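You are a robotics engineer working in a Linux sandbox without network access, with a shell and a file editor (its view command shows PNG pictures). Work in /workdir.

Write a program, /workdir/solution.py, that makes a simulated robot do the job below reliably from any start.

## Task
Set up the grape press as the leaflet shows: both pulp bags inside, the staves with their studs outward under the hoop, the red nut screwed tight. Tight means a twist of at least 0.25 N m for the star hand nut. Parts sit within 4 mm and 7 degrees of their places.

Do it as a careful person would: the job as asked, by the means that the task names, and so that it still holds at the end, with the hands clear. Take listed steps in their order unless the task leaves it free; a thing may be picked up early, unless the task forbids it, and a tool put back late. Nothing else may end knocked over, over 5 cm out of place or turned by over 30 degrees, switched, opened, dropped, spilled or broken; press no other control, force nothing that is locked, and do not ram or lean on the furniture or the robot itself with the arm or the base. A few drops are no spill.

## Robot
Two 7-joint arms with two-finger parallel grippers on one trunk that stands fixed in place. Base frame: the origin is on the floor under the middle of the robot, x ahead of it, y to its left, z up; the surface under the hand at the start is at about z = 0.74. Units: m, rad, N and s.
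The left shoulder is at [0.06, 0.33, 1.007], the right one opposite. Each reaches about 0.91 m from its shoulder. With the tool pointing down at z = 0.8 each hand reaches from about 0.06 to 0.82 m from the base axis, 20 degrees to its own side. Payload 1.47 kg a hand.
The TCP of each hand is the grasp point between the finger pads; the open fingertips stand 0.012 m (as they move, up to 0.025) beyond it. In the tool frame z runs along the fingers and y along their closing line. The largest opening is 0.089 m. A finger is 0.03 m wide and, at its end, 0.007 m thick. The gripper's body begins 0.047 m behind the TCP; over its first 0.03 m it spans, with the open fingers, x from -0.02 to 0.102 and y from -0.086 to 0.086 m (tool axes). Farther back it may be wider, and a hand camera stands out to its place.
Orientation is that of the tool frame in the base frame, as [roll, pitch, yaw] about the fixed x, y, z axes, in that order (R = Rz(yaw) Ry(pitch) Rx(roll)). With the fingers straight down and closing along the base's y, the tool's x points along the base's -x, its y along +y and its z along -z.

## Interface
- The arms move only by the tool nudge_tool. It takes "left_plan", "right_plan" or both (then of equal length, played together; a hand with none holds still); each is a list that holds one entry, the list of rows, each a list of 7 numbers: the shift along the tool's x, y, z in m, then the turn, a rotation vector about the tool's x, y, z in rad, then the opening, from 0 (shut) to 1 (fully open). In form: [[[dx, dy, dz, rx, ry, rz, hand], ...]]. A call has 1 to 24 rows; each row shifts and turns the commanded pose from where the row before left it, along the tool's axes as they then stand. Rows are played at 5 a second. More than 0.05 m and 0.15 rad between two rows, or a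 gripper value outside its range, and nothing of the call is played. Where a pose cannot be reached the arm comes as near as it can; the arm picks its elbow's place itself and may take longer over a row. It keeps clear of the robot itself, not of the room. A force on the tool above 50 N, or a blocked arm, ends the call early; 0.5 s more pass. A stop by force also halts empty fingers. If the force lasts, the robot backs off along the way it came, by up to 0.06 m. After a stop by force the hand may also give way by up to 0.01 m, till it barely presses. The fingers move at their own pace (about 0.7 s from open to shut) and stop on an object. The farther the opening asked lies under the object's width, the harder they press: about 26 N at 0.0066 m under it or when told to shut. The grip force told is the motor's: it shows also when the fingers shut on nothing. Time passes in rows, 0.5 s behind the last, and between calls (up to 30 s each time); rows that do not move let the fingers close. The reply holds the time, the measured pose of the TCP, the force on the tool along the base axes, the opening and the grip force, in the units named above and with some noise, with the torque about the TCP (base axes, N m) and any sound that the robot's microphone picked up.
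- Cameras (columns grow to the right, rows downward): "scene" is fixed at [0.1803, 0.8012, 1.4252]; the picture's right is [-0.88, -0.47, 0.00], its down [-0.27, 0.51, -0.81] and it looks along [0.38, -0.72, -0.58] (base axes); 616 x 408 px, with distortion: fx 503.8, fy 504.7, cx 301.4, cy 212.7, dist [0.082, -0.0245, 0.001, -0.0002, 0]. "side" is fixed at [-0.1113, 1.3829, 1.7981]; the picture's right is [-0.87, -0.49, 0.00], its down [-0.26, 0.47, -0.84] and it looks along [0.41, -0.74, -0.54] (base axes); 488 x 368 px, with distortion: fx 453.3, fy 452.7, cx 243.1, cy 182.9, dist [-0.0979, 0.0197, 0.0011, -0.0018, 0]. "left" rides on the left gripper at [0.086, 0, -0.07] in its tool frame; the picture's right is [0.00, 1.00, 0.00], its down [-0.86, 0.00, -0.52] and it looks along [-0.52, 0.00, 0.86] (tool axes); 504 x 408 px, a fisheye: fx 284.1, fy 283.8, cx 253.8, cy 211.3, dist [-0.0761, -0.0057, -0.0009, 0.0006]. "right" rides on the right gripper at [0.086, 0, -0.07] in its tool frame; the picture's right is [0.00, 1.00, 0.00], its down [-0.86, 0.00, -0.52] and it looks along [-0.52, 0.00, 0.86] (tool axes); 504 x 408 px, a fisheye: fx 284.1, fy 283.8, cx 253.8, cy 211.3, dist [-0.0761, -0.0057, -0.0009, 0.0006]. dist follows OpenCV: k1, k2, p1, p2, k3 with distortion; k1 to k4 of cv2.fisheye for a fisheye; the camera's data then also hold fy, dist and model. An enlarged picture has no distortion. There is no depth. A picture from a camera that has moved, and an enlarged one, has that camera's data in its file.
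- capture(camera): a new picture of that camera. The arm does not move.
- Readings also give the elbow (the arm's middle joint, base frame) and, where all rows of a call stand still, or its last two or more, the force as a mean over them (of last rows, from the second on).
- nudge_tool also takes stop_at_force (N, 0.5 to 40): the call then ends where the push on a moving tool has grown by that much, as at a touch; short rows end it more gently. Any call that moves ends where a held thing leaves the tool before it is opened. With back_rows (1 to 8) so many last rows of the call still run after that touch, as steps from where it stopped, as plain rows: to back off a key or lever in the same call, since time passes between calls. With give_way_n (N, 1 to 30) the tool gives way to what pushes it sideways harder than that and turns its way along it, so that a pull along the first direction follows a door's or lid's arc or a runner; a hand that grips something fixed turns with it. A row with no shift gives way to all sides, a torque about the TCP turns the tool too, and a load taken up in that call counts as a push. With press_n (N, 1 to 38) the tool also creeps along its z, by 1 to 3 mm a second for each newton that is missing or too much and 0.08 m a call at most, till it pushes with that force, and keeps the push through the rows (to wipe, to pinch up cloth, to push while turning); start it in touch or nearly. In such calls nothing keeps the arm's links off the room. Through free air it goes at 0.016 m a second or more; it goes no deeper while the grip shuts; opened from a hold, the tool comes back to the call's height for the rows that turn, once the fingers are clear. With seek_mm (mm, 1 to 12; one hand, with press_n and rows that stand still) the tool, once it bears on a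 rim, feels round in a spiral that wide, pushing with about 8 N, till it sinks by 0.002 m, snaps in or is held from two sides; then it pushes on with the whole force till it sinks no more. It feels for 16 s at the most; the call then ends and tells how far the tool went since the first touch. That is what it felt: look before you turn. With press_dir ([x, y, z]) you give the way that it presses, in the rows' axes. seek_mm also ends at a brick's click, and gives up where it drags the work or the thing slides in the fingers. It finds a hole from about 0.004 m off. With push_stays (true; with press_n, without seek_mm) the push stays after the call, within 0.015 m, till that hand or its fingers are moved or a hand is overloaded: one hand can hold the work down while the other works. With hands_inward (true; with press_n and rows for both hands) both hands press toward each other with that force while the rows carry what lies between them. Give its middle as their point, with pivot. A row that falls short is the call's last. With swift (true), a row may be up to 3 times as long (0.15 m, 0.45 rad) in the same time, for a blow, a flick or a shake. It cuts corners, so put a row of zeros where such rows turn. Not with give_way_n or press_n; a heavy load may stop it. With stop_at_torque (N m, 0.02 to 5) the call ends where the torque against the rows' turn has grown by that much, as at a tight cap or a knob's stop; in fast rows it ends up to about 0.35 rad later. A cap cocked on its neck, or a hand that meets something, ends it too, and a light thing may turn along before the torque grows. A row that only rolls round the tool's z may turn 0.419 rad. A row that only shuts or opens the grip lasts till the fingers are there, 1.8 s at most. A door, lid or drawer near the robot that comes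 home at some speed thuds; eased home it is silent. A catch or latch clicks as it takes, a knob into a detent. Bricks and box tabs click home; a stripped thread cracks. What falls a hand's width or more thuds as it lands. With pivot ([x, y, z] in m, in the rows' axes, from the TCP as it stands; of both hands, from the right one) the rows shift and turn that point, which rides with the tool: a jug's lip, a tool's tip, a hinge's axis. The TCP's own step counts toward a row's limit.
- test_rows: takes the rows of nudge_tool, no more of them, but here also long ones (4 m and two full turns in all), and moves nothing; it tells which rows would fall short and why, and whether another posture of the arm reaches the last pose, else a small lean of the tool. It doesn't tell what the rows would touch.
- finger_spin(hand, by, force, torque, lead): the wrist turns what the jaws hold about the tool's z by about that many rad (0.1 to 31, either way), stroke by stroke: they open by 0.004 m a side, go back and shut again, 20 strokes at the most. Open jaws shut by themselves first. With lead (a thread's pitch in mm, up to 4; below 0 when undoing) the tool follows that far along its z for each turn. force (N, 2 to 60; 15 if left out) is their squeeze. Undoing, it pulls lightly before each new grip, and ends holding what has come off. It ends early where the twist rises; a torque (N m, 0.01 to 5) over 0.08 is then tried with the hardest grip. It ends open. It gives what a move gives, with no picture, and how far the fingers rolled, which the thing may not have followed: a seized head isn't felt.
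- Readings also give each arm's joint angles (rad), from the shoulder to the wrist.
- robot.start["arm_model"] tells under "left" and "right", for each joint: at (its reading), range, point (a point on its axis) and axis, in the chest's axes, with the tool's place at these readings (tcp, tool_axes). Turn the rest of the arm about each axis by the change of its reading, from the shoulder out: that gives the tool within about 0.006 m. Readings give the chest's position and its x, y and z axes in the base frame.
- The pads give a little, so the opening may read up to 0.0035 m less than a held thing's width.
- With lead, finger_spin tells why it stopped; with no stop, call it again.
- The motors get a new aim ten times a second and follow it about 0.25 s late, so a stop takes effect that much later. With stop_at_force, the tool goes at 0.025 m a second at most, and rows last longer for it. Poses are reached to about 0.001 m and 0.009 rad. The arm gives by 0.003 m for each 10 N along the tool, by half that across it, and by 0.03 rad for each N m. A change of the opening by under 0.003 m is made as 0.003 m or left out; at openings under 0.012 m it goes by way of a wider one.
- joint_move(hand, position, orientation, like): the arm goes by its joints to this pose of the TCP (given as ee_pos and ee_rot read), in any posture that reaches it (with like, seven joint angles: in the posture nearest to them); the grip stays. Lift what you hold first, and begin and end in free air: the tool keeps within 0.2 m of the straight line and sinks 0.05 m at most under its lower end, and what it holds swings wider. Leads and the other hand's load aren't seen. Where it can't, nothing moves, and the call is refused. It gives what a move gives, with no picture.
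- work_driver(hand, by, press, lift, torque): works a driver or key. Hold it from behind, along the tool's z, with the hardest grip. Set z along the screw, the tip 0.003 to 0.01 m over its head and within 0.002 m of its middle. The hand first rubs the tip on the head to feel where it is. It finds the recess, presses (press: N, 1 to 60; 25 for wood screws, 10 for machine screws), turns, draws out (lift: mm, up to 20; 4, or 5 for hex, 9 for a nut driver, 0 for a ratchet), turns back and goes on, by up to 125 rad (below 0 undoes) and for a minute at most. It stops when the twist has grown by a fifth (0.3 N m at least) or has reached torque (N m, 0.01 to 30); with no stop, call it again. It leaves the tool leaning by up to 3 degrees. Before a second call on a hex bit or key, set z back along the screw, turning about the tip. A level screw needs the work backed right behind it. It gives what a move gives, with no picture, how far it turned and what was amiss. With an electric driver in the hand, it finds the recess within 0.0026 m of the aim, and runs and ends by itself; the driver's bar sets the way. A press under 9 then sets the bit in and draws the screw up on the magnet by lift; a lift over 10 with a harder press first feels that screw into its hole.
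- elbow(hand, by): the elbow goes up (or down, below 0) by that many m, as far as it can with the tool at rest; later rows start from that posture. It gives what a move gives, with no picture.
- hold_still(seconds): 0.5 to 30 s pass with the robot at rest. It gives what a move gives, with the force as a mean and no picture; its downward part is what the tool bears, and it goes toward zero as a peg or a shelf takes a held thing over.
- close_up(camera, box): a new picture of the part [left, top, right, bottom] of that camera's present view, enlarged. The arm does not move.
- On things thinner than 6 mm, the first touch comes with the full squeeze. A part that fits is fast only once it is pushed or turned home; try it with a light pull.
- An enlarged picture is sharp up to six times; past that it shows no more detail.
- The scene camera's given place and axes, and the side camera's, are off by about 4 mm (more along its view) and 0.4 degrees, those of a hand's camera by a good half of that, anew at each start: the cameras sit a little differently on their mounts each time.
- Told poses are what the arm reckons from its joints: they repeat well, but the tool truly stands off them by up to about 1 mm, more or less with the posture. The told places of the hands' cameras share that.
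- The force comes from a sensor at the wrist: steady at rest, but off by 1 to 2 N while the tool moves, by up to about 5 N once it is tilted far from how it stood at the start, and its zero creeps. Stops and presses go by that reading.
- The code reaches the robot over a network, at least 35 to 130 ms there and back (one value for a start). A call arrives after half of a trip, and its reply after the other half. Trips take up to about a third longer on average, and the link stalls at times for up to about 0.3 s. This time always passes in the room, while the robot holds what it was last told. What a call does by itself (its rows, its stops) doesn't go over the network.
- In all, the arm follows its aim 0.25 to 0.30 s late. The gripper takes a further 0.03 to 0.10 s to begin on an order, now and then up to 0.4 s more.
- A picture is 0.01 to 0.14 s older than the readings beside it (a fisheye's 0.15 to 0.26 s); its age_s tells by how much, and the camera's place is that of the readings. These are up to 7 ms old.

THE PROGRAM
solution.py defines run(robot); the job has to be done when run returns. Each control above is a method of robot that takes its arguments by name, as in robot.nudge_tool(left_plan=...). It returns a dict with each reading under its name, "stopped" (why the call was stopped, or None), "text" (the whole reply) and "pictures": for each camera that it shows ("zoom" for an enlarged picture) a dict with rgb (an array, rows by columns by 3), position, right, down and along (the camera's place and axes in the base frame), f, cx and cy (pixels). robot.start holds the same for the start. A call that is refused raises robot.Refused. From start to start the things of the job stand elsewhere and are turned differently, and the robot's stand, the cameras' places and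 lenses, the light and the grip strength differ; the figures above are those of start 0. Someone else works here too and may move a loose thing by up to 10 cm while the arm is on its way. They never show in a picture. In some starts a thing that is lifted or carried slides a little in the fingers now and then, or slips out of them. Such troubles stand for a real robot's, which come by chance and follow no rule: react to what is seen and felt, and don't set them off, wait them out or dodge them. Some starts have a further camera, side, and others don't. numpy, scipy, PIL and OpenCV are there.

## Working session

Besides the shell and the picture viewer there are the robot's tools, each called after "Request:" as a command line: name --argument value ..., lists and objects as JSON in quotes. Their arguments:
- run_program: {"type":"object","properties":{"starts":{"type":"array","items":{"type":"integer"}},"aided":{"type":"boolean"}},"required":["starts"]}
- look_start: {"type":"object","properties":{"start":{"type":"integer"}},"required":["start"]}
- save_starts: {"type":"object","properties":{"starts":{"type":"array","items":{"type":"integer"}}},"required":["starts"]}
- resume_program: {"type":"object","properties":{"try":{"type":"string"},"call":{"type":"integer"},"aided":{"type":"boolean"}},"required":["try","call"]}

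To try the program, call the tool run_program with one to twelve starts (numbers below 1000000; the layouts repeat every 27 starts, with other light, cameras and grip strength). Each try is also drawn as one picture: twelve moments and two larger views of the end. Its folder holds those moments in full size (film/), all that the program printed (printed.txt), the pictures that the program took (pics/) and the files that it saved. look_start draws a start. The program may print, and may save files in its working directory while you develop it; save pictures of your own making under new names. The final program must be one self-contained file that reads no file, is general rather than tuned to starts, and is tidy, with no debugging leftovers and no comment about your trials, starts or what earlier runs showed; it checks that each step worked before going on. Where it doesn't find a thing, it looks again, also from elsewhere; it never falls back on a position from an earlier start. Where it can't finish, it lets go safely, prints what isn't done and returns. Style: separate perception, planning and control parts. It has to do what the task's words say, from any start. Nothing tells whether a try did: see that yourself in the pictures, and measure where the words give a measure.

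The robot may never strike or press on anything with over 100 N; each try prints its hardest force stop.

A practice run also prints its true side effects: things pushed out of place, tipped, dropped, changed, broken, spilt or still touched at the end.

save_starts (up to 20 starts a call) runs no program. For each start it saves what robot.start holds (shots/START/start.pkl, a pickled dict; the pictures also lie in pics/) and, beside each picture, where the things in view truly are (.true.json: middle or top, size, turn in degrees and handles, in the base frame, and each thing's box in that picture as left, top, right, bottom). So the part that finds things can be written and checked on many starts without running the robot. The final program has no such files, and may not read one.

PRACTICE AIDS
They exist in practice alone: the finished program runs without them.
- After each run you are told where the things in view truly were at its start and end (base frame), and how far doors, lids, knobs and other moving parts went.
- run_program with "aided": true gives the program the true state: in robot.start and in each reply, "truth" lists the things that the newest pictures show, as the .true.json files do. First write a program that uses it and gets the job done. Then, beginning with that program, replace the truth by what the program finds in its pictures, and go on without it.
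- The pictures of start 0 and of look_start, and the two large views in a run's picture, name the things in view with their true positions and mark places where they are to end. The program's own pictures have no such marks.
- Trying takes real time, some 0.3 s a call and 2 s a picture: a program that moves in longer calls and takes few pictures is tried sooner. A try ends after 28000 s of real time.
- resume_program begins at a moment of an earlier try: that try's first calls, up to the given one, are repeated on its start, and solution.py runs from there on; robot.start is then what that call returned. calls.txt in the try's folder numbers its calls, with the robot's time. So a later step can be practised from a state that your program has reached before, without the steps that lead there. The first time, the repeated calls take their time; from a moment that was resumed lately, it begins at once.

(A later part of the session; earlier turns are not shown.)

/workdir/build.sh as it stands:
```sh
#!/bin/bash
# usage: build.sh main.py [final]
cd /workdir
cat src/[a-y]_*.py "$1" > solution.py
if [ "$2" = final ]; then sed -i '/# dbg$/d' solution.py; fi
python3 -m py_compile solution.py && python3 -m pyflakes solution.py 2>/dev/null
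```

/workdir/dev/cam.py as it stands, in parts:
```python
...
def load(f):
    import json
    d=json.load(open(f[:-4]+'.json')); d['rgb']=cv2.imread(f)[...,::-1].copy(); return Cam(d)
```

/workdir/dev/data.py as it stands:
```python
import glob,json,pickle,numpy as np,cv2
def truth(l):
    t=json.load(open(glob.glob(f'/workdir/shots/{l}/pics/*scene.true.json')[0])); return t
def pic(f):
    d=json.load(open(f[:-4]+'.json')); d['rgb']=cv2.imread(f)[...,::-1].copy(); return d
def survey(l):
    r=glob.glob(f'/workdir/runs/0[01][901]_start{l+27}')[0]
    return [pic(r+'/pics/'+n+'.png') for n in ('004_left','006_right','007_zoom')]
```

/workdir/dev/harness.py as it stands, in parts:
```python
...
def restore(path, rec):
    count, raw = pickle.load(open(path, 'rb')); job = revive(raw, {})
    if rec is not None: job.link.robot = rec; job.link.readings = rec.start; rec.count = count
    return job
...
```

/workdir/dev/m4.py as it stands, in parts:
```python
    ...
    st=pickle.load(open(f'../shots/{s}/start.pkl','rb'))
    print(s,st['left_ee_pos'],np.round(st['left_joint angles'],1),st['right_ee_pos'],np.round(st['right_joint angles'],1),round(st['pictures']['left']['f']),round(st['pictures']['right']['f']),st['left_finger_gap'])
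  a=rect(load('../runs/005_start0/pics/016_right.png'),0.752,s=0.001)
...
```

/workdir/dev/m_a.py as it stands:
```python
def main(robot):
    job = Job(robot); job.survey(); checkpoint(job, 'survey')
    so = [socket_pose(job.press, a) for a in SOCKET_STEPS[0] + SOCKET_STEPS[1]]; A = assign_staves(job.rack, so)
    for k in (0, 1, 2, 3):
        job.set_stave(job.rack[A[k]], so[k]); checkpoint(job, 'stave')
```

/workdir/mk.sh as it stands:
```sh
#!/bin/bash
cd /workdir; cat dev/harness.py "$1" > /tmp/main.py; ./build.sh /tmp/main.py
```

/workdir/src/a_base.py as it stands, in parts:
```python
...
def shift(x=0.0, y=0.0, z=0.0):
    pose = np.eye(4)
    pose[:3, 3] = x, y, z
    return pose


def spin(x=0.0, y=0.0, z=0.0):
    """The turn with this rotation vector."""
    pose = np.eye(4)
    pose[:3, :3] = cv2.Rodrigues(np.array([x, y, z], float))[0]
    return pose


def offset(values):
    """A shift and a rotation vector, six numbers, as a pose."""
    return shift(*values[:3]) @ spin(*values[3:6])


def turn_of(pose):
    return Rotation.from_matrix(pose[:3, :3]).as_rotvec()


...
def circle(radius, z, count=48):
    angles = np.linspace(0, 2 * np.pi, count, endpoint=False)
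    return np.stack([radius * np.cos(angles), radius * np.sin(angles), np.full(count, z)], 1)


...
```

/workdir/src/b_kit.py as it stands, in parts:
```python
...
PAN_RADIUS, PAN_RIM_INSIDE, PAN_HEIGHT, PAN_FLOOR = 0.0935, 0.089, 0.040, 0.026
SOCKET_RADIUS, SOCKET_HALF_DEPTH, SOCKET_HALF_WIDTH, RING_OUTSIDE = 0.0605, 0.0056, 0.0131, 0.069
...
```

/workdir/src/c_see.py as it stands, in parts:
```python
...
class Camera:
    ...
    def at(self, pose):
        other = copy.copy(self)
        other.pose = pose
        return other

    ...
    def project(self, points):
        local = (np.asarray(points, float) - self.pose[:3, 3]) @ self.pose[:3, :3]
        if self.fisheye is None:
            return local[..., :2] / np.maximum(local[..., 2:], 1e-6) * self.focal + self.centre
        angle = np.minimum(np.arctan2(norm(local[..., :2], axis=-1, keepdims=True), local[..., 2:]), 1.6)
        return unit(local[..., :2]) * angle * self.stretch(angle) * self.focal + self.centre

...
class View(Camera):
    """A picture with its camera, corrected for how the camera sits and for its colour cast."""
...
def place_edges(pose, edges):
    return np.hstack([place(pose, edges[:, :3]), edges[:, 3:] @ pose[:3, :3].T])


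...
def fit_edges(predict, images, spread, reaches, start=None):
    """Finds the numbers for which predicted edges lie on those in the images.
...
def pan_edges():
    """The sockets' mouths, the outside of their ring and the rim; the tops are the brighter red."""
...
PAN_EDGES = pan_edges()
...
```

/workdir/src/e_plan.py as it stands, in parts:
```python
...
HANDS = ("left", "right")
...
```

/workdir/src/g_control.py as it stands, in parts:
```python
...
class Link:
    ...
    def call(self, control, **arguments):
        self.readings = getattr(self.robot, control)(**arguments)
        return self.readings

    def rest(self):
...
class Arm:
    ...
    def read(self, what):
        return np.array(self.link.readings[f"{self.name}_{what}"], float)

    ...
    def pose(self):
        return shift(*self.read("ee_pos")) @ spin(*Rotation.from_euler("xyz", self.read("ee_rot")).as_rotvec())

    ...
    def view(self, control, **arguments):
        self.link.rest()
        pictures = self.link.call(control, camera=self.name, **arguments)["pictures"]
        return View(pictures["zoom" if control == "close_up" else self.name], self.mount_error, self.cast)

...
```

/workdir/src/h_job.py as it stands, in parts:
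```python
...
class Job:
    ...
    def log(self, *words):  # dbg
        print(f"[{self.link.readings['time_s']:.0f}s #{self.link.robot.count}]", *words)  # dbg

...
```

Request:
run_program --starts '[51]'

```text
start 51: the program ran to its end; ended at 10 s after 9 calls; force stops 0; side effects: none; picture: runs/013_start51/film.png
truly, at the start (base frame, m): grape press pan middle [0.645, -0.07, 0.831], turned -90.0 degrees; grape pulp bag middle [0.777, 0.319, 0.779], turned -24.0 degrees; grape pulp bag middle [0.755, 0.117, 0.779], turned -102.0 degrees; press stave middle [0.576, 0.25, 0.799], turned -90.0 degrees; press stave middle [0.576, 0.195, 0.799], turned -90.0 degrees; press stave middle [0.576, 0.14, 0.799], turned -90.0 degrees; press stave middle [0.576, 0.085, 0.799], turned -90.0 degrees; press stave middle [0.631, 0.25, 0.799], turned -90.0 degrees; press stave middle [0.631, 0.195, 0.799], turned -90.0 degrees; press stave middle [0.631, 0.14, 0.799], turned -90.0 degrees; press stave middle [0.631, 0.085, 0.799], turned -90.0 degrees; press stave middle [0.686, 0.25, 0.799], turned -90.0 degrees; press stave middle [0.686, 0.195, 0.799], turned -90.0 degrees; press stave middle [0.686, 0.14, 0.799], turned -90.0 degrees; press stave middle [0.686, 0.085, 0.799], turned -90.0 degrees; press hoop middle [0.62, -0.31, 0.778], turned -90.0 degrees
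truly, at the end (base frame, m): grape press pan middle [0.645, -0.07, 0.831], turned -90.0 degrees; grape pulp bag middle [0.777, 0.319, 0.779], turned -24.0 degrees; grape pulp bag middle [0.755, 0.117, 0.779], turned -102.0 degrees; press stave middle [0.576, 0.25, 0.799], turned -90.0 degrees; press stave middle [0.576, 0.195, 0.799], turned -90.0 degrees; press stave middle [0.576, 0.14, 0.799], turned -90.0 degrees; press stave middle [0.576, 0.085, 0.799], turned -90.0 degrees; press stave middle [0.631, 0.25, 0.799], turned -90.0 degrees; press stave middle [0.631, 0.195, 0.799], turned -90.0 degrees; press stave middle [0.631, 0.14, 0.799], turned -90.0 degrees; press stave middle [0.631, 0.085, 0.799], turned -90.0 degrees; press stave middle [0.686, 0.25, 0.799], turned -90.0 degrees; press stave middle [0.686, 0.195, 0.799], turned -90.0 degrees; press stave middle [0.686, 0.14, 0.799], turned -90.0 degrees; press stave middle [0.686, 0.085, 0.799], turned -90.0 degrees; press hoop middle [0.62, -0.31, 0.778], turned -90.0 degrees
Traceback (most recent call last):
  File "solution.py", line 1164, in run
    try: main(rec)
         ~~~~^^^^^
  File "solution.py", line 1169, in main
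    job = Job(robot); job.survey(); checkpoint(job, 'survey')
                      ~~~~~~~~~~^^
  File "solution.py", line 1018, in survey
    self.calibrate(self.use(hand))
                   ~~~~~~~~^^^^^^
  File "solution.py", line 999, in use
    other.travel(rest_pose(other.name))
    ~~~~~~~~~~~~^^^^^^^^^^^^^^^^^^^^^^^
  File "solution.py", line 913, in travel
    hanging = gripper_points(self.gap)
                             ^^^^^^^^
  File "solution.py", line 833, in gap
    return float(self.read("finger_gap"))
                 ~~~~~~~~~^^^^^^^^^^^^^^
  File "solution.py", line 825, in read
    return np.array(self.link.readings[f"{self.name}_{what}"], float)
                    ~~~~~~~~~~~~~~~~~~^^^^^^^^^^^^^^^^^^^^^^^
KeyError: 'left_finger_gap'
real 21 {'nudge_tool': 3, 'joint_move': 11, 'hold_still': 2, 'capture': 4}
```

```bash
cd /workdir; python3 - <<'E'
s=open('src/g_control.py').read()
s=s.replace("""        self.readings = getattr(self.robot, control)(**arguments)
        return self.readings
""","""        reply = getattr(self.robot, control)(**arguments)
        self.readings = {**self.readings, **reply}
        return reply
""")
open('src/g_control.py','w').write(s)
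import pickle
L=pickle.load(open('runs/013_start51/log.pkl','rb'))
for n,name,k,o in L: print(n,name,[x for x in o][:30] if n in(1,2,6) else '', o.get('left_joint angles'),o.get('right_joint angles'))
print(L[0][3]['text'])
E
./mk.sh dev/m_a.py
```

```text
1 nudge_tool ['stopped', 'text', 'time_s', 'left_ee_pos', 'left_ee_rot', 'left_force', 'left_mean force', 'left_moment', 'left_finger_gap', 'left_grip_force', 'left_joint angles', 'left_elbow', 'right_ee_pos', 'right_ee_rot', 'right_force', 'right_mean force', 'right_moment', 'right_finger_gap', 'right_grip_force', 'right_joint angles', 'right_elbow', "left joints allow a turn about the tool's z of", 'chest position', 'chest axes'] [-0.951, -0.262, 0.134, 1.939, 0.035, 1.463, 2.318] [1.428, -0.466, -0.874, 2.168, -0.367, 1.304, -2.431]
2 joint_move ['stopped', 'text', 'time_s', 'left_ee_pos', 'left_ee_rot', 'left_force', 'left_moment', 'left_finger_gap', 'left_grip_force', 'left_joint angles', 'left_elbow', 'right_ee_pos', 'right_ee_rot', 'right_force', 'right_moment', 'right_finger_gap', 'right_grip_force', 'right_joint angles', 'right_elbow', 'chest position', 'chest axes'] [0.52, -0.323, -0.333, 2.175, -0.281, 0.749, 0.328] [1.428, -0.468, -0.874, 2.168, -0.367, 1.304, -2.431]
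3 nudge_tool  [0.518, -0.321, -0.332, 2.173, -0.283, 0.756, 0.33] [1.424, -0.466, -0.831, 2.054, -0.344, 1.422, -2.44]
4 joint_move  [0.518, -0.321, -0.332, 2.173, -0.283, 0.756, 0.33] [0.553, -0.325, -0.361, 2.173, -0.302, 0.757, 0.347]
5 hold_still  [0.518, -0.321, -0.332, 2.173, -0.281, 0.756, 0.33] [0.553, -0.325, -0.361, 2.173, -0.302, 0.759, 0.346]
6 capture ['stopped', 'text', 'taken'] None None
7 capture  None None
8 capture  None None
9 capture  None None
time_s: 0.8
left_ee_pos: [0.3415, 0.615, 1.0967]
left_ee_rot: [3.142, 0.0, -3.141]
left_force: [0.0, -0.1, -0.1]
left_mean force: [0.03, -0.04, 0.01]
left_moment: [0.01, 0.01, 0.0]
left_finger_gap: 0.0888
left_grip_force: 0.0
left_joint angles: [-0.951, -0.262, 0.134, 1.939, 0.035, 1.463, 2.318]
left_elbow: [0.0509, 0.3047, 1.303]
right_ee_pos: [0.4261, -0.1803, 1.0165]
right_ee_rot: [3.142, 0.0, -3.141]
right_force: [0.0, 0.1, 0.0]
right_mean force: [0.0, -0.01, 0.0]
right_moment: [-0.01, -0.01, 0.0]
right_finger_gap: 0.0888
right_grip_force: 0.0
right_joint angles: [1.428, -0.466, -0.874, 2.168, -0.367, 1.304, -2.431]
right_elbow: [0.0849, -0.436, 1.2843]
left joints allow a turn about the tool's z of: [5.585, -0.698]
chest position: [0.0001, 0.0, 1.0071]
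chest axes: [[1.0, 0.0, 0.0], [0.0, 1.0, 0.0], [0.0, 0.0, 1.0]]
```

Request:
run_program --starts '[51]'

```text
start 51: the program ran to its end; ended at 158 s after 88 calls; force stops 0; side effects: none; picture: runs/014_start51/film.png
truly, at the start (base frame, m): grape press pan middle [0.645, -0.07, 0.831], turned -90.0 degrees; grape pulp bag middle [0.777, 0.319, 0.779], turned -24.0 degrees; grape pulp bag middle [0.755, 0.117, 0.779], turned -102.0 degrees; press stave middle [0.576, 0.25, 0.799], turned -90.0 degrees; press stave middle [0.576, 0.195, 0.799], turned -90.0 degrees; press stave middle [0.576, 0.14, 0.799], turned -90.0 degrees; press stave middle [0.576, 0.085, 0.799], turned -90.0 degrees; press stave middle [0.631, 0.25, 0.799], turned -90.0 degrees; press stave middle [0.631, 0.195, 0.799], turned -90.0 degrees; press stave middle [0.631, 0.14, 0.799], turned -90.0 degrees; press stave middle [0.631, 0.085, 0.799], turned -90.0 degrees; press stave middle [0.686, 0.25, 0.799], turned -90.0 degrees; press stave middle [0.686, 0.195, 0.799], turned -90.0 degrees; press stave middle [0.686, 0.14, 0.799], turned -90.0 degrees; press stave middle [0.686, 0.085, 0.799], turned -90.0 degrees; press hoop middle [0.62, -0.31, 0.778], turned -90.0 degrees
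truly, at the end (base frame, m): grape press pan middle [0.645, -0.07, 0.831], turned -90.0 degrees; grape pulp bag middle [0.777, 0.319, 0.779], turned -24.0 degrees; grape pulp bag middle [0.755, 0.117, 0.779], turned -102.0 degrees; press stave middle [0.71, -0.038, 0.825], turned 120.0 degrees; press stave middle [0.686, -0.015, 0.825], turned 150.0 degrees; press stave middle [0.71, -0.103, 0.825], turned 60.0 degrees; press stave middle [0.718, -0.07, 0.825], turned 90.0 degrees; press stave middle [0.631, 0.25, 0.799], turned -90.0 degrees; press stave middle [0.631, 0.195, 0.799], turned -90.0 degrees; press stave middle [0.631, 0.14, 0.799], turned -90.0 degrees; press stave middle [0.631, 0.085, 0.799], turned -90.0 degrees; press stave middle [0.686, 0.25, 0.799], turned -90.0 degrees; press stave middle [0.686, 0.195, 0.799], turned -90.0 degrees; press stave middle [0.686, 0.14, 0.799], turned -90.0 degrees; press stave middle [0.686, 0.085, 0.799], turned -90.0 degrees; press hoop middle [0.62, -0.31, 0.778], turned -90.0 degrees
[23s #16] calibrated right [ 0.6546 -0.0697  0.752 ] -0.13 [ 2.7 -0.4  3.5] [2.  2.7 3.7] 0.9
   elbow reset [ 0.852  0.686 -0.606  1.203  0.218  1.285  1.127]
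[42s #26] calibrated left [ 0.6547 -0.0699  0.752 ] 0.03 [ 0.2  1.5 -0.4] [-0.6  6.8 -0.6] 0.9
== checkpoint survey call 26 t 42.0
[42s #26] stave left az 60 pitch 8 lean 0 slack 0.033
   elbow reset [ 1.005  0.927 -0.794  0.883  0.466  1.365  1.068]
   rack share 0.38 126
   grip stave 0.0099 27.4 [-0.2  0.8 -0.2]
[61s #36] seen stave [-0.8  1.1  0. ] [ 0. 10.  0.] 0.69 pan [-0.8  0.1] 0.78
[66s #40] probe [-0.4 -0.3  2.6] [-0.4 -0.2  2.5] [-0.4 -0.2 -5.3] False [-0.3 -0.2 -0.1]
[68s #41] home [ -0.3  -0.1 -14. ] True [ 0.  -0.2  0.6]
== checkpoint stave call 43 t 70.1
[70s #43] stave left az 30 pitch 16 lean 0 slack 0.029
   rack share 0.71 126
[76s #46] rack [-0.1 -1.1 -0. ]
   grip stave 0.0099 27.7 [-0.6  0.6 -0.3]
[88s #52] seen stave [-1.3  0.4  0. ] [ 0.  7. -0.] 1.0 pan [-0.5 -0. ] 0.75
[92s #54] probe [-0.4  0.   3.1] [-0.4  0.   3.1] [-0.2 -0.4 -4.9] False [-0.4 -0.4  0.3]
[94s #55] home [ -0.3  -0.3 -14.1] True [ 0.  -0.1  1. ]
== checkpoint stave call 57 t 96.0
[100s #58] stave right az 0 pitch 8 lean 0 slack 0.018
   rack share 0.71 126
[106s #60] rack [-0.2  1.6 -0. ]
   grip stave 0.0099 28.3 [ 0.2 -0.1  0.4]
[119s #66] seen stave [-0.1  0.5 -0. ] [ 0. -5. -0.] 1.0 pan [-0.5  0.5] 0.69
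[124s #69] probe [0.7 0.9 4.1] [ 0.3 -0.1  4.2] [-0.1  0.4 -3.4] False [ 0.  -0.2 -0.1]
[126s #70] home [ -0.2   0.5 -13.8] True [0.3 0.1 0.2]
== checkpoint stave call 72 t 127.9
[128s #72] stave right az -30 pitch 0 lean 0 slack 0.023
   rack share 0.56 126
[136s #75] rack [ 0.   1.4 -0. ]
   grip stave 0.0099 28.1 [-0.2 -0.1  0.2]
[149s #81] seen stave [-0.1  1.1 -0. ] [ 0. -4. -0.] 1.0 pan [-0.3  0.3] 0.67
[154s #85] probe [-0.5  1.3  2.5] [ 0.6 -0.6  2.5] [ 0.2  0.1 -5.1] False [ 0.   0.2 -0.1]
[156s #86] home [  0.3   0.  -13.4] True [-0.1  0.2  0.8]
== checkpoint stave call 88 t 158.4
real 383 {'nudge_tool': 343, 'joint_move': 16, 'hold_still': 2, 'capture': 4, 'close_up': 15}
```

```bash
cd /workdir
ls runs/014_start51 runs/014_start51/pics | tr '\n' ' '; cat > dev/lib.py <<'E'
import sys,glob,os; sys.path.insert(0,'/workdir/dev')
from data import *
for f in sorted(glob.glob('/workdir/src/[a-y]_*.py'))+['/workdir/dev/harness.py']: exec(compile(open(f).read(),f,'exec'))
def dots(view,pts,col=(0,255,0),im=None,sc=1):
    if im is None: im=cv2.resize(np.ascontiguousarray(view.rgb[...,::-1].clip(0,255).astype(np.uint8)),None,fx=sc,fy=sc,interpolation=cv2.INTER_CUBIC)
    for u in view.project(np.asarray(pts)[:,:3]):
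        if abs(u).max()<3000: cv2.circle(im,(int(((u[0]+.5)*sc-.5)*16),int(((u[1]+.5)*sc-.5)*16)),14,col,-1,cv2.LINE_AA,4)
    return im
def sheet(ims,cols,out='/workdir/v/a.png',size=None):
    if size: ims=[cv2.resize(i,None,fx=size/max(i.shape[:2]),fy=size/max(i.shape[:2]),interpolation=cv2.INTER_AREA) for i in ims]
    H=max(i.shape[0] for i in ims);W=max(i.shape[1] for i in ims); M=np.zeros((-(-len(ims)//cols)*H,cols*W,3),np.uint8)
    for k,x in enumerate(ims): M[k//cols*H:k//cols*H+x.shape[0],k%cols*W:k%cols*W+x.shape[1]]=x
    cv2.imwrite(out,M)
def logs(run): return {n:(name,k,o) for n,name,k,o in pickle.load(open(f'/workdir/runs/{run}/log.pkl','rb'))}
def state(run,n): return restore(f'/workdir/runs/{run}/state_{n}.pkl',None)
def zooms(run): return {int(os.path.basename(f)[:3]):f for f in sorted(glob.glob(f'/workdir/runs/{run}/pics/*_zoom.png'))}
E
cat > dev/t4.py <<'E'
from lib import *
run='014_start51'; L=logs(run); J=state(run,26); Z=zooms(run)
print({n:L[n][1]['camera'] for n in Z})
for h in HANDS:
    ns=[n for n in Z if n<=26 and L[n][1]['camera']==h]; V=[View(pic(Z[n])) for n in ns]
    base=dict(PAN_RADIUS=PAN_RADIUS,PAN_RIM_INSIDE=PAN_RIM_INSIDE,SOCKET_RADIUS=SOCKET_RADIUS,SOCKET_HALF_DEPTH=SOCKET_HALF_DEPTH,SOCKET_HALF_WIDTH=SOCKET_HALF_WIDTH,RING_OUTSIDE=RING_OUTSIDE)
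    names=list(base)
    def predict(x):
        for k,v in zip(names,x[11:]): globals()[k]=base[k]+v
        import lib
        for k,v in zip(names,x[11:]): setattr(lib,k,base[k]+v)
        e=lib.pan_edges(); e[-240:,2]+=x[10]
        e=place_edges(J.press@shift(*x[:3])@spin(z=x[3]),e)
        return [(v.at(v.pose@offset(x[4:10])),e) for v in V]
    E=J.arms[h].mount_error
    x,s=fit_edges(predict,[v.rgb[...,0] for v in V],[.005,.005,1e-5,.02]+[.003]*3+[.005]*3+[.002]*7,(3,3,2.5,2.5,2.5),np.r_[0,0,0,0,E[:3,3],turn_of(E),np.zeros(7)])
    print(h,s,(x[:11]*1000).round(2),{k:round(base[k]+v,5) for k,v in zip(names,x[11:])}); predict(x*0)
    globals().update(base)
ims=[]
for n in Z:
    a=J.arms[L[n][1]['camera']]; v=View(pic(Z[n]),a.mount_error,a.cast); ims.append(dots(v,place_edges(J.press,PAN_EDGES)))
sheet(ims,5,size=400)
for n in range(43,58): print(n,L[n][0],L[n][2].get('time_s'),len(list(L[n][1].values())[0][0]) if L[n][0]=='nudge_tool' else '',L[n][2].get('left_joint angles'))
E
cd dev; python3 t4.py
```

```text
runs/014_start51: calls.txt film film.png log.pkl pics printed.txt solution.py state_26.pkl state_43.pkl state_57.pkl state_72.pkl state_88.pkl  runs/014_start51/pics: 000_left.json 000_left.png 000_right.json 000_right.png 000_scene.json 000_scene.png 000_side.json 000_side.png 007_left.json 007_left.png 008_left.json 008_left.png 009_right.json 009_right.png 010_right.json 010_right.png 014_zoom.json 014_zoom.png 016_zoom.json 016_zoom.png 019_zoom.json 019_zoom.png 027_zoom.json 027_zoom.png 029_zoom.json 029_zoom.png 032_zoom.json 032_zoom.png 037_zoom.json 037_zoom.png 044_zoom.json 044_zoom.png 056_zoom.json 056_zoom.png 063_zoom.json 063_zoom.png 074_zoom.json 074_zoom.png 081_zoom.json 081_zoom.png 092_zoom.json 092_zoom.png 100_zoom.json 100_zoom.png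 Traceback (most recent call last):
  File "/workdir/dev/t4.py", line 3, in <module>
    print({n:L[n][1]['camera'] for n in Z})
             ~~~~~~~^^^^^^^^^^
KeyError: 'camera'
```

View /workdir/v/a.png

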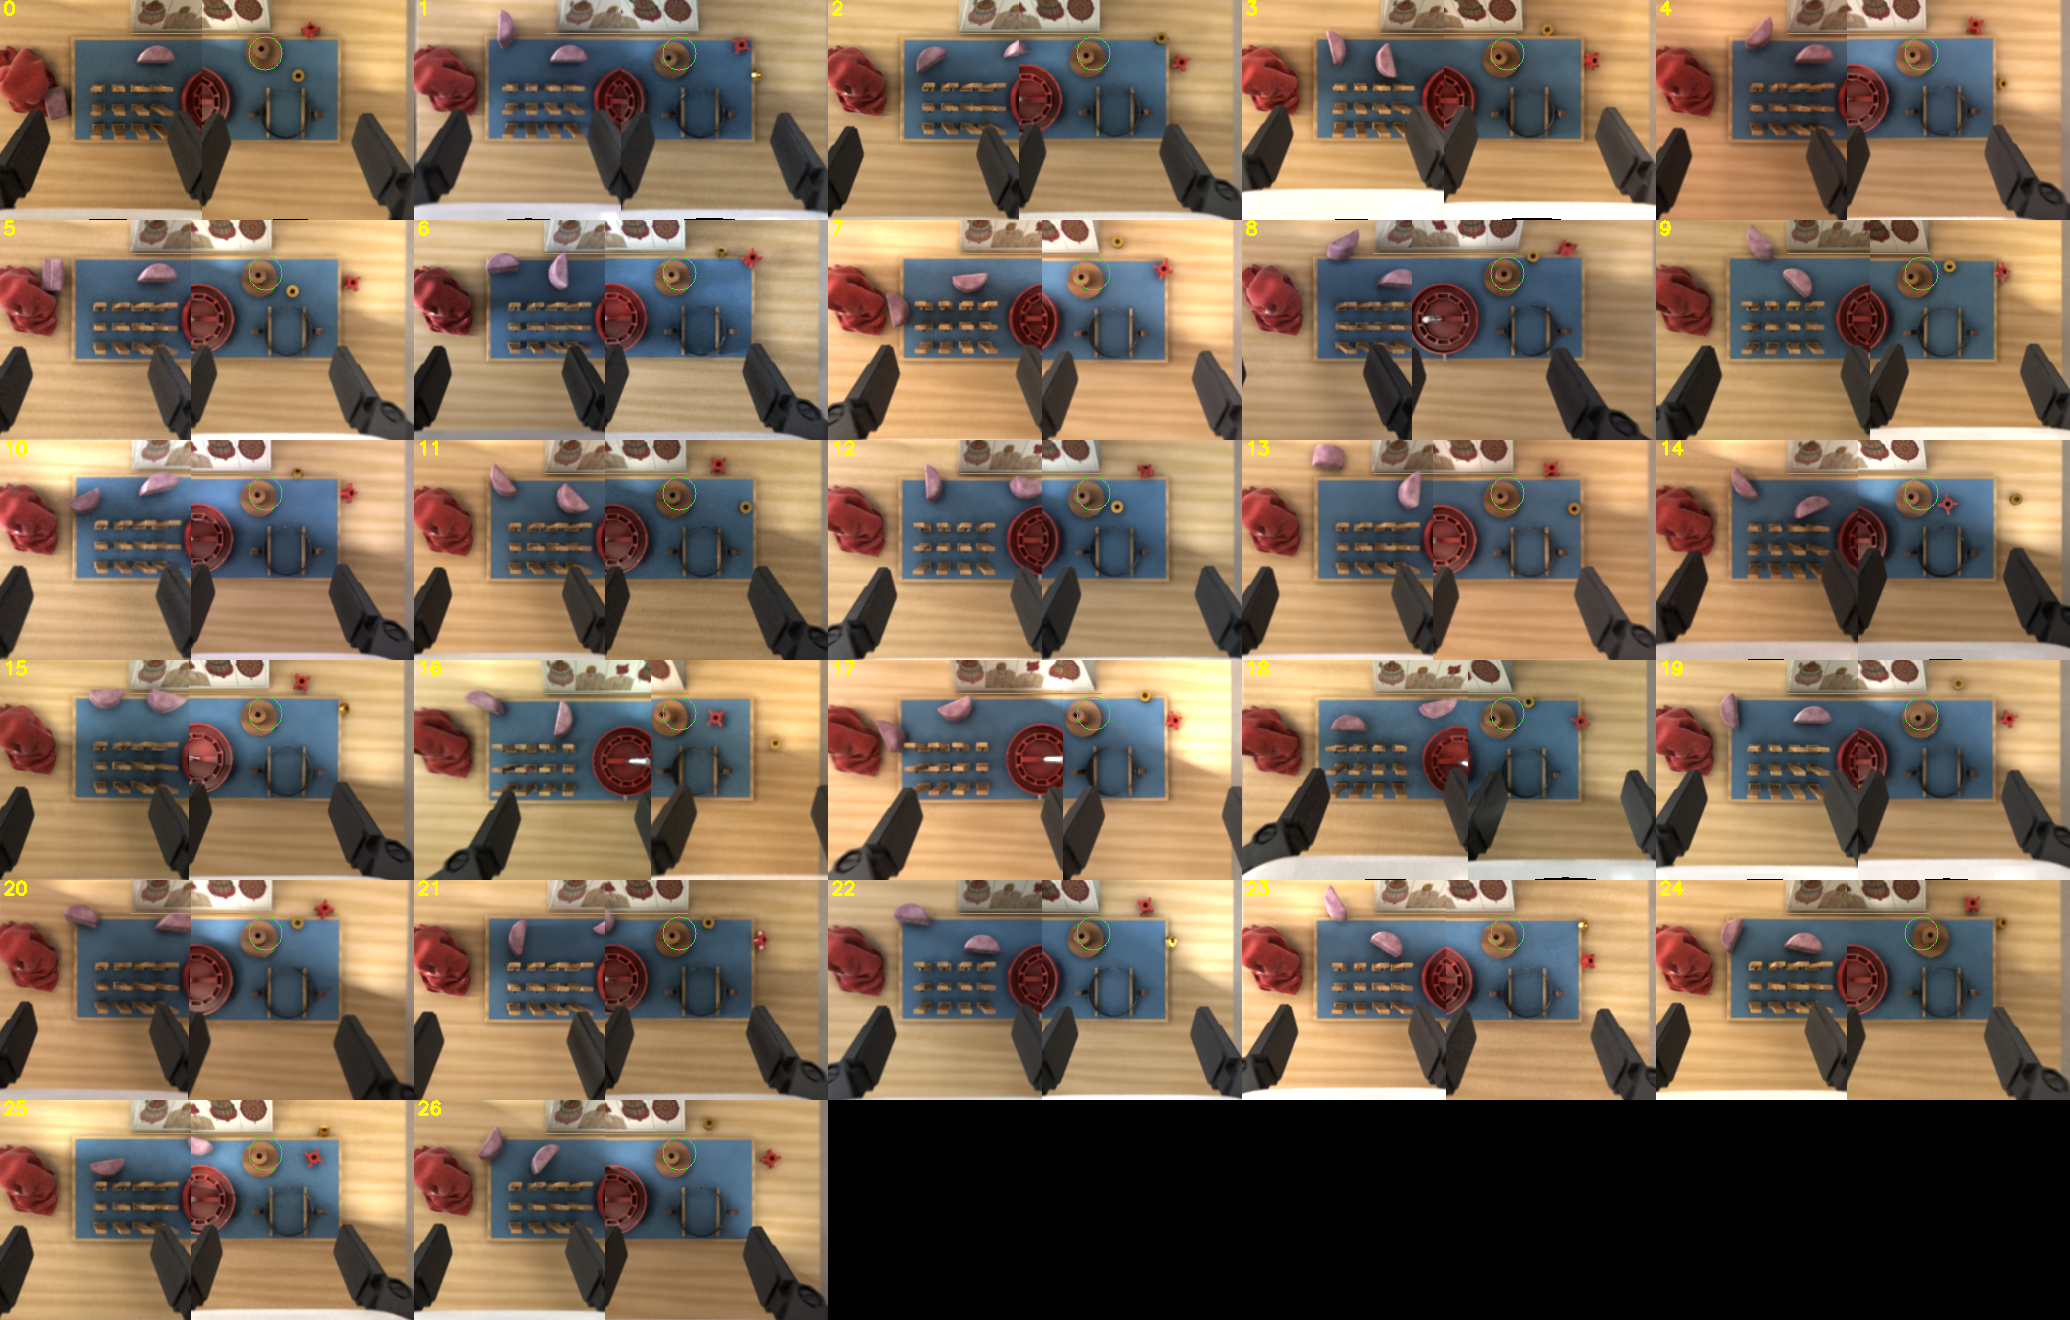

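```bash
cd /workdir/dev; python3 - <<'E'
s=open('lib.py').read()
s=s[:s.index('def zooms')]+'''def zooms(run,what='close_up'):
    ns=[n for n,v in logs(run).items() if v[0]==what]
    fs=sorted(glob.glob(f'/workdir/runs/{run}/pics/*_zoom.png')) if what=='close_up' else sorted(f for f in glob.glob(f'/workdir/runs/{run}/pics/*.png') if f.endswith(('left.png','right.png')) and '/000_' not in f)
    return dict(zip(ns,fs[-len(ns):]))
def viewof(run,n,J,L=None):
    L=L or logs(run); a=J.arms[L[n][1]['camera']]; return View(pic(zooms(run,L[n][0])[n]),a.mount_error,a.cast)
'''
open('lib.py','w').write(s)
E
python3 t4.py
```

```text
{12: 'right', 14: 'right', 16: 'right', 22: 'left', 24: 'left', 26: 'left', 30: 'left', 36: 'left', 46: 'left', 52: 'left', 60: 'right', 66: 'right', 75: 'right', 81: 'right'}
left 0.9294444444444444 [-0.08  0.01  0.   -0.    0.45  0.6  -0.2  -4.14  5.81 -0.87  1.68] {'PAN_RADIUS': np.float64(0.09292), 'PAN_RIM_INSIDE': np.float64(0.08872), 'SOCKET_RADIUS': np.float64(0.06027), 'SOCKET_HALF_DEPTH': np.float64(0.00542), 'SOCKET_HALF_WIDTH': np.float64(0.0131), 'RING_OUTSIDE': np.float64(0.06885)}
right 0.9155555555555556 [-0.23  0.22  0.   -5.1   3.19 -0.55  1.11  0.13  0.66  5.7   1.43] {'PAN_RADIUS': np.float64(0.09396), 'PAN_RIM_INSIDE': np.float64(0.08961), 'SOCKET_RADIUS': np.float64(0.06087), 'SOCKET_HALF_DEPTH': np.float64(0.00542), 'SOCKET_HALF_WIDTH': np.float64(0.01315), 'RING_OUTSIDE': np.float64(0.06957)}
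43 nudge_tool 70.1 1 [0.531, 0.831, -0.033, 1.023, 0.014, 1.147, -0.014]
44 nudge_tool 75.5 24 [0.7, 0.346, -0.483, 1.866, -0.136, 1.037, 1.88]
45 nudge_tool 76.3 1 [0.7, 0.344, -0.483, 1.866, -0.136, 1.037, 1.88]
46 close_up None  None
47 nudge_tool 78.4 1 [0.688, 0.396, -0.473, 1.904, -0.12, 0.951, 1.887]
48 nudge_tool 79.6 1 [0.688, 0.396, -0.473, 1.902, -0.12, 0.953, 1.887]
49 nudge_tool 80.4 1 [0.695, 0.363, -0.478, 1.88, -0.131, 1.007, 1.883]
50 nudge_tool 85.8 24 [0.497, 0.74, -0.026, 0.848, 0.042, 1.288, -0.351]
51 nudge_tool 88.2 9 [0.483, 0.801, 0.035, 1.136, 0.028, 0.899, -0.574]
52 close_up None  None
53 nudge_tool 89.6 4 [0.431, 0.881, 0.084, 0.998, 0.094, 1.025, -0.607]
54 nudge_tool 91.8 8 [0.431, 0.888, 0.086, 1.011, 0.094, 1.007, -0.609]
55 nudge_tool 94.0 7 [0.429, 0.892, 0.087, 1.03, 0.094, 0.983, -0.613]
56 nudge_tool 95.0 1 [0.429, 0.892, 0.087, 1.03, 0.094, 0.983, -0.613]
57 nudge_tool 96.0 1 [0.429, 0.876, 0.087, 0.988, 0.093, 1.04, -0.604]
```

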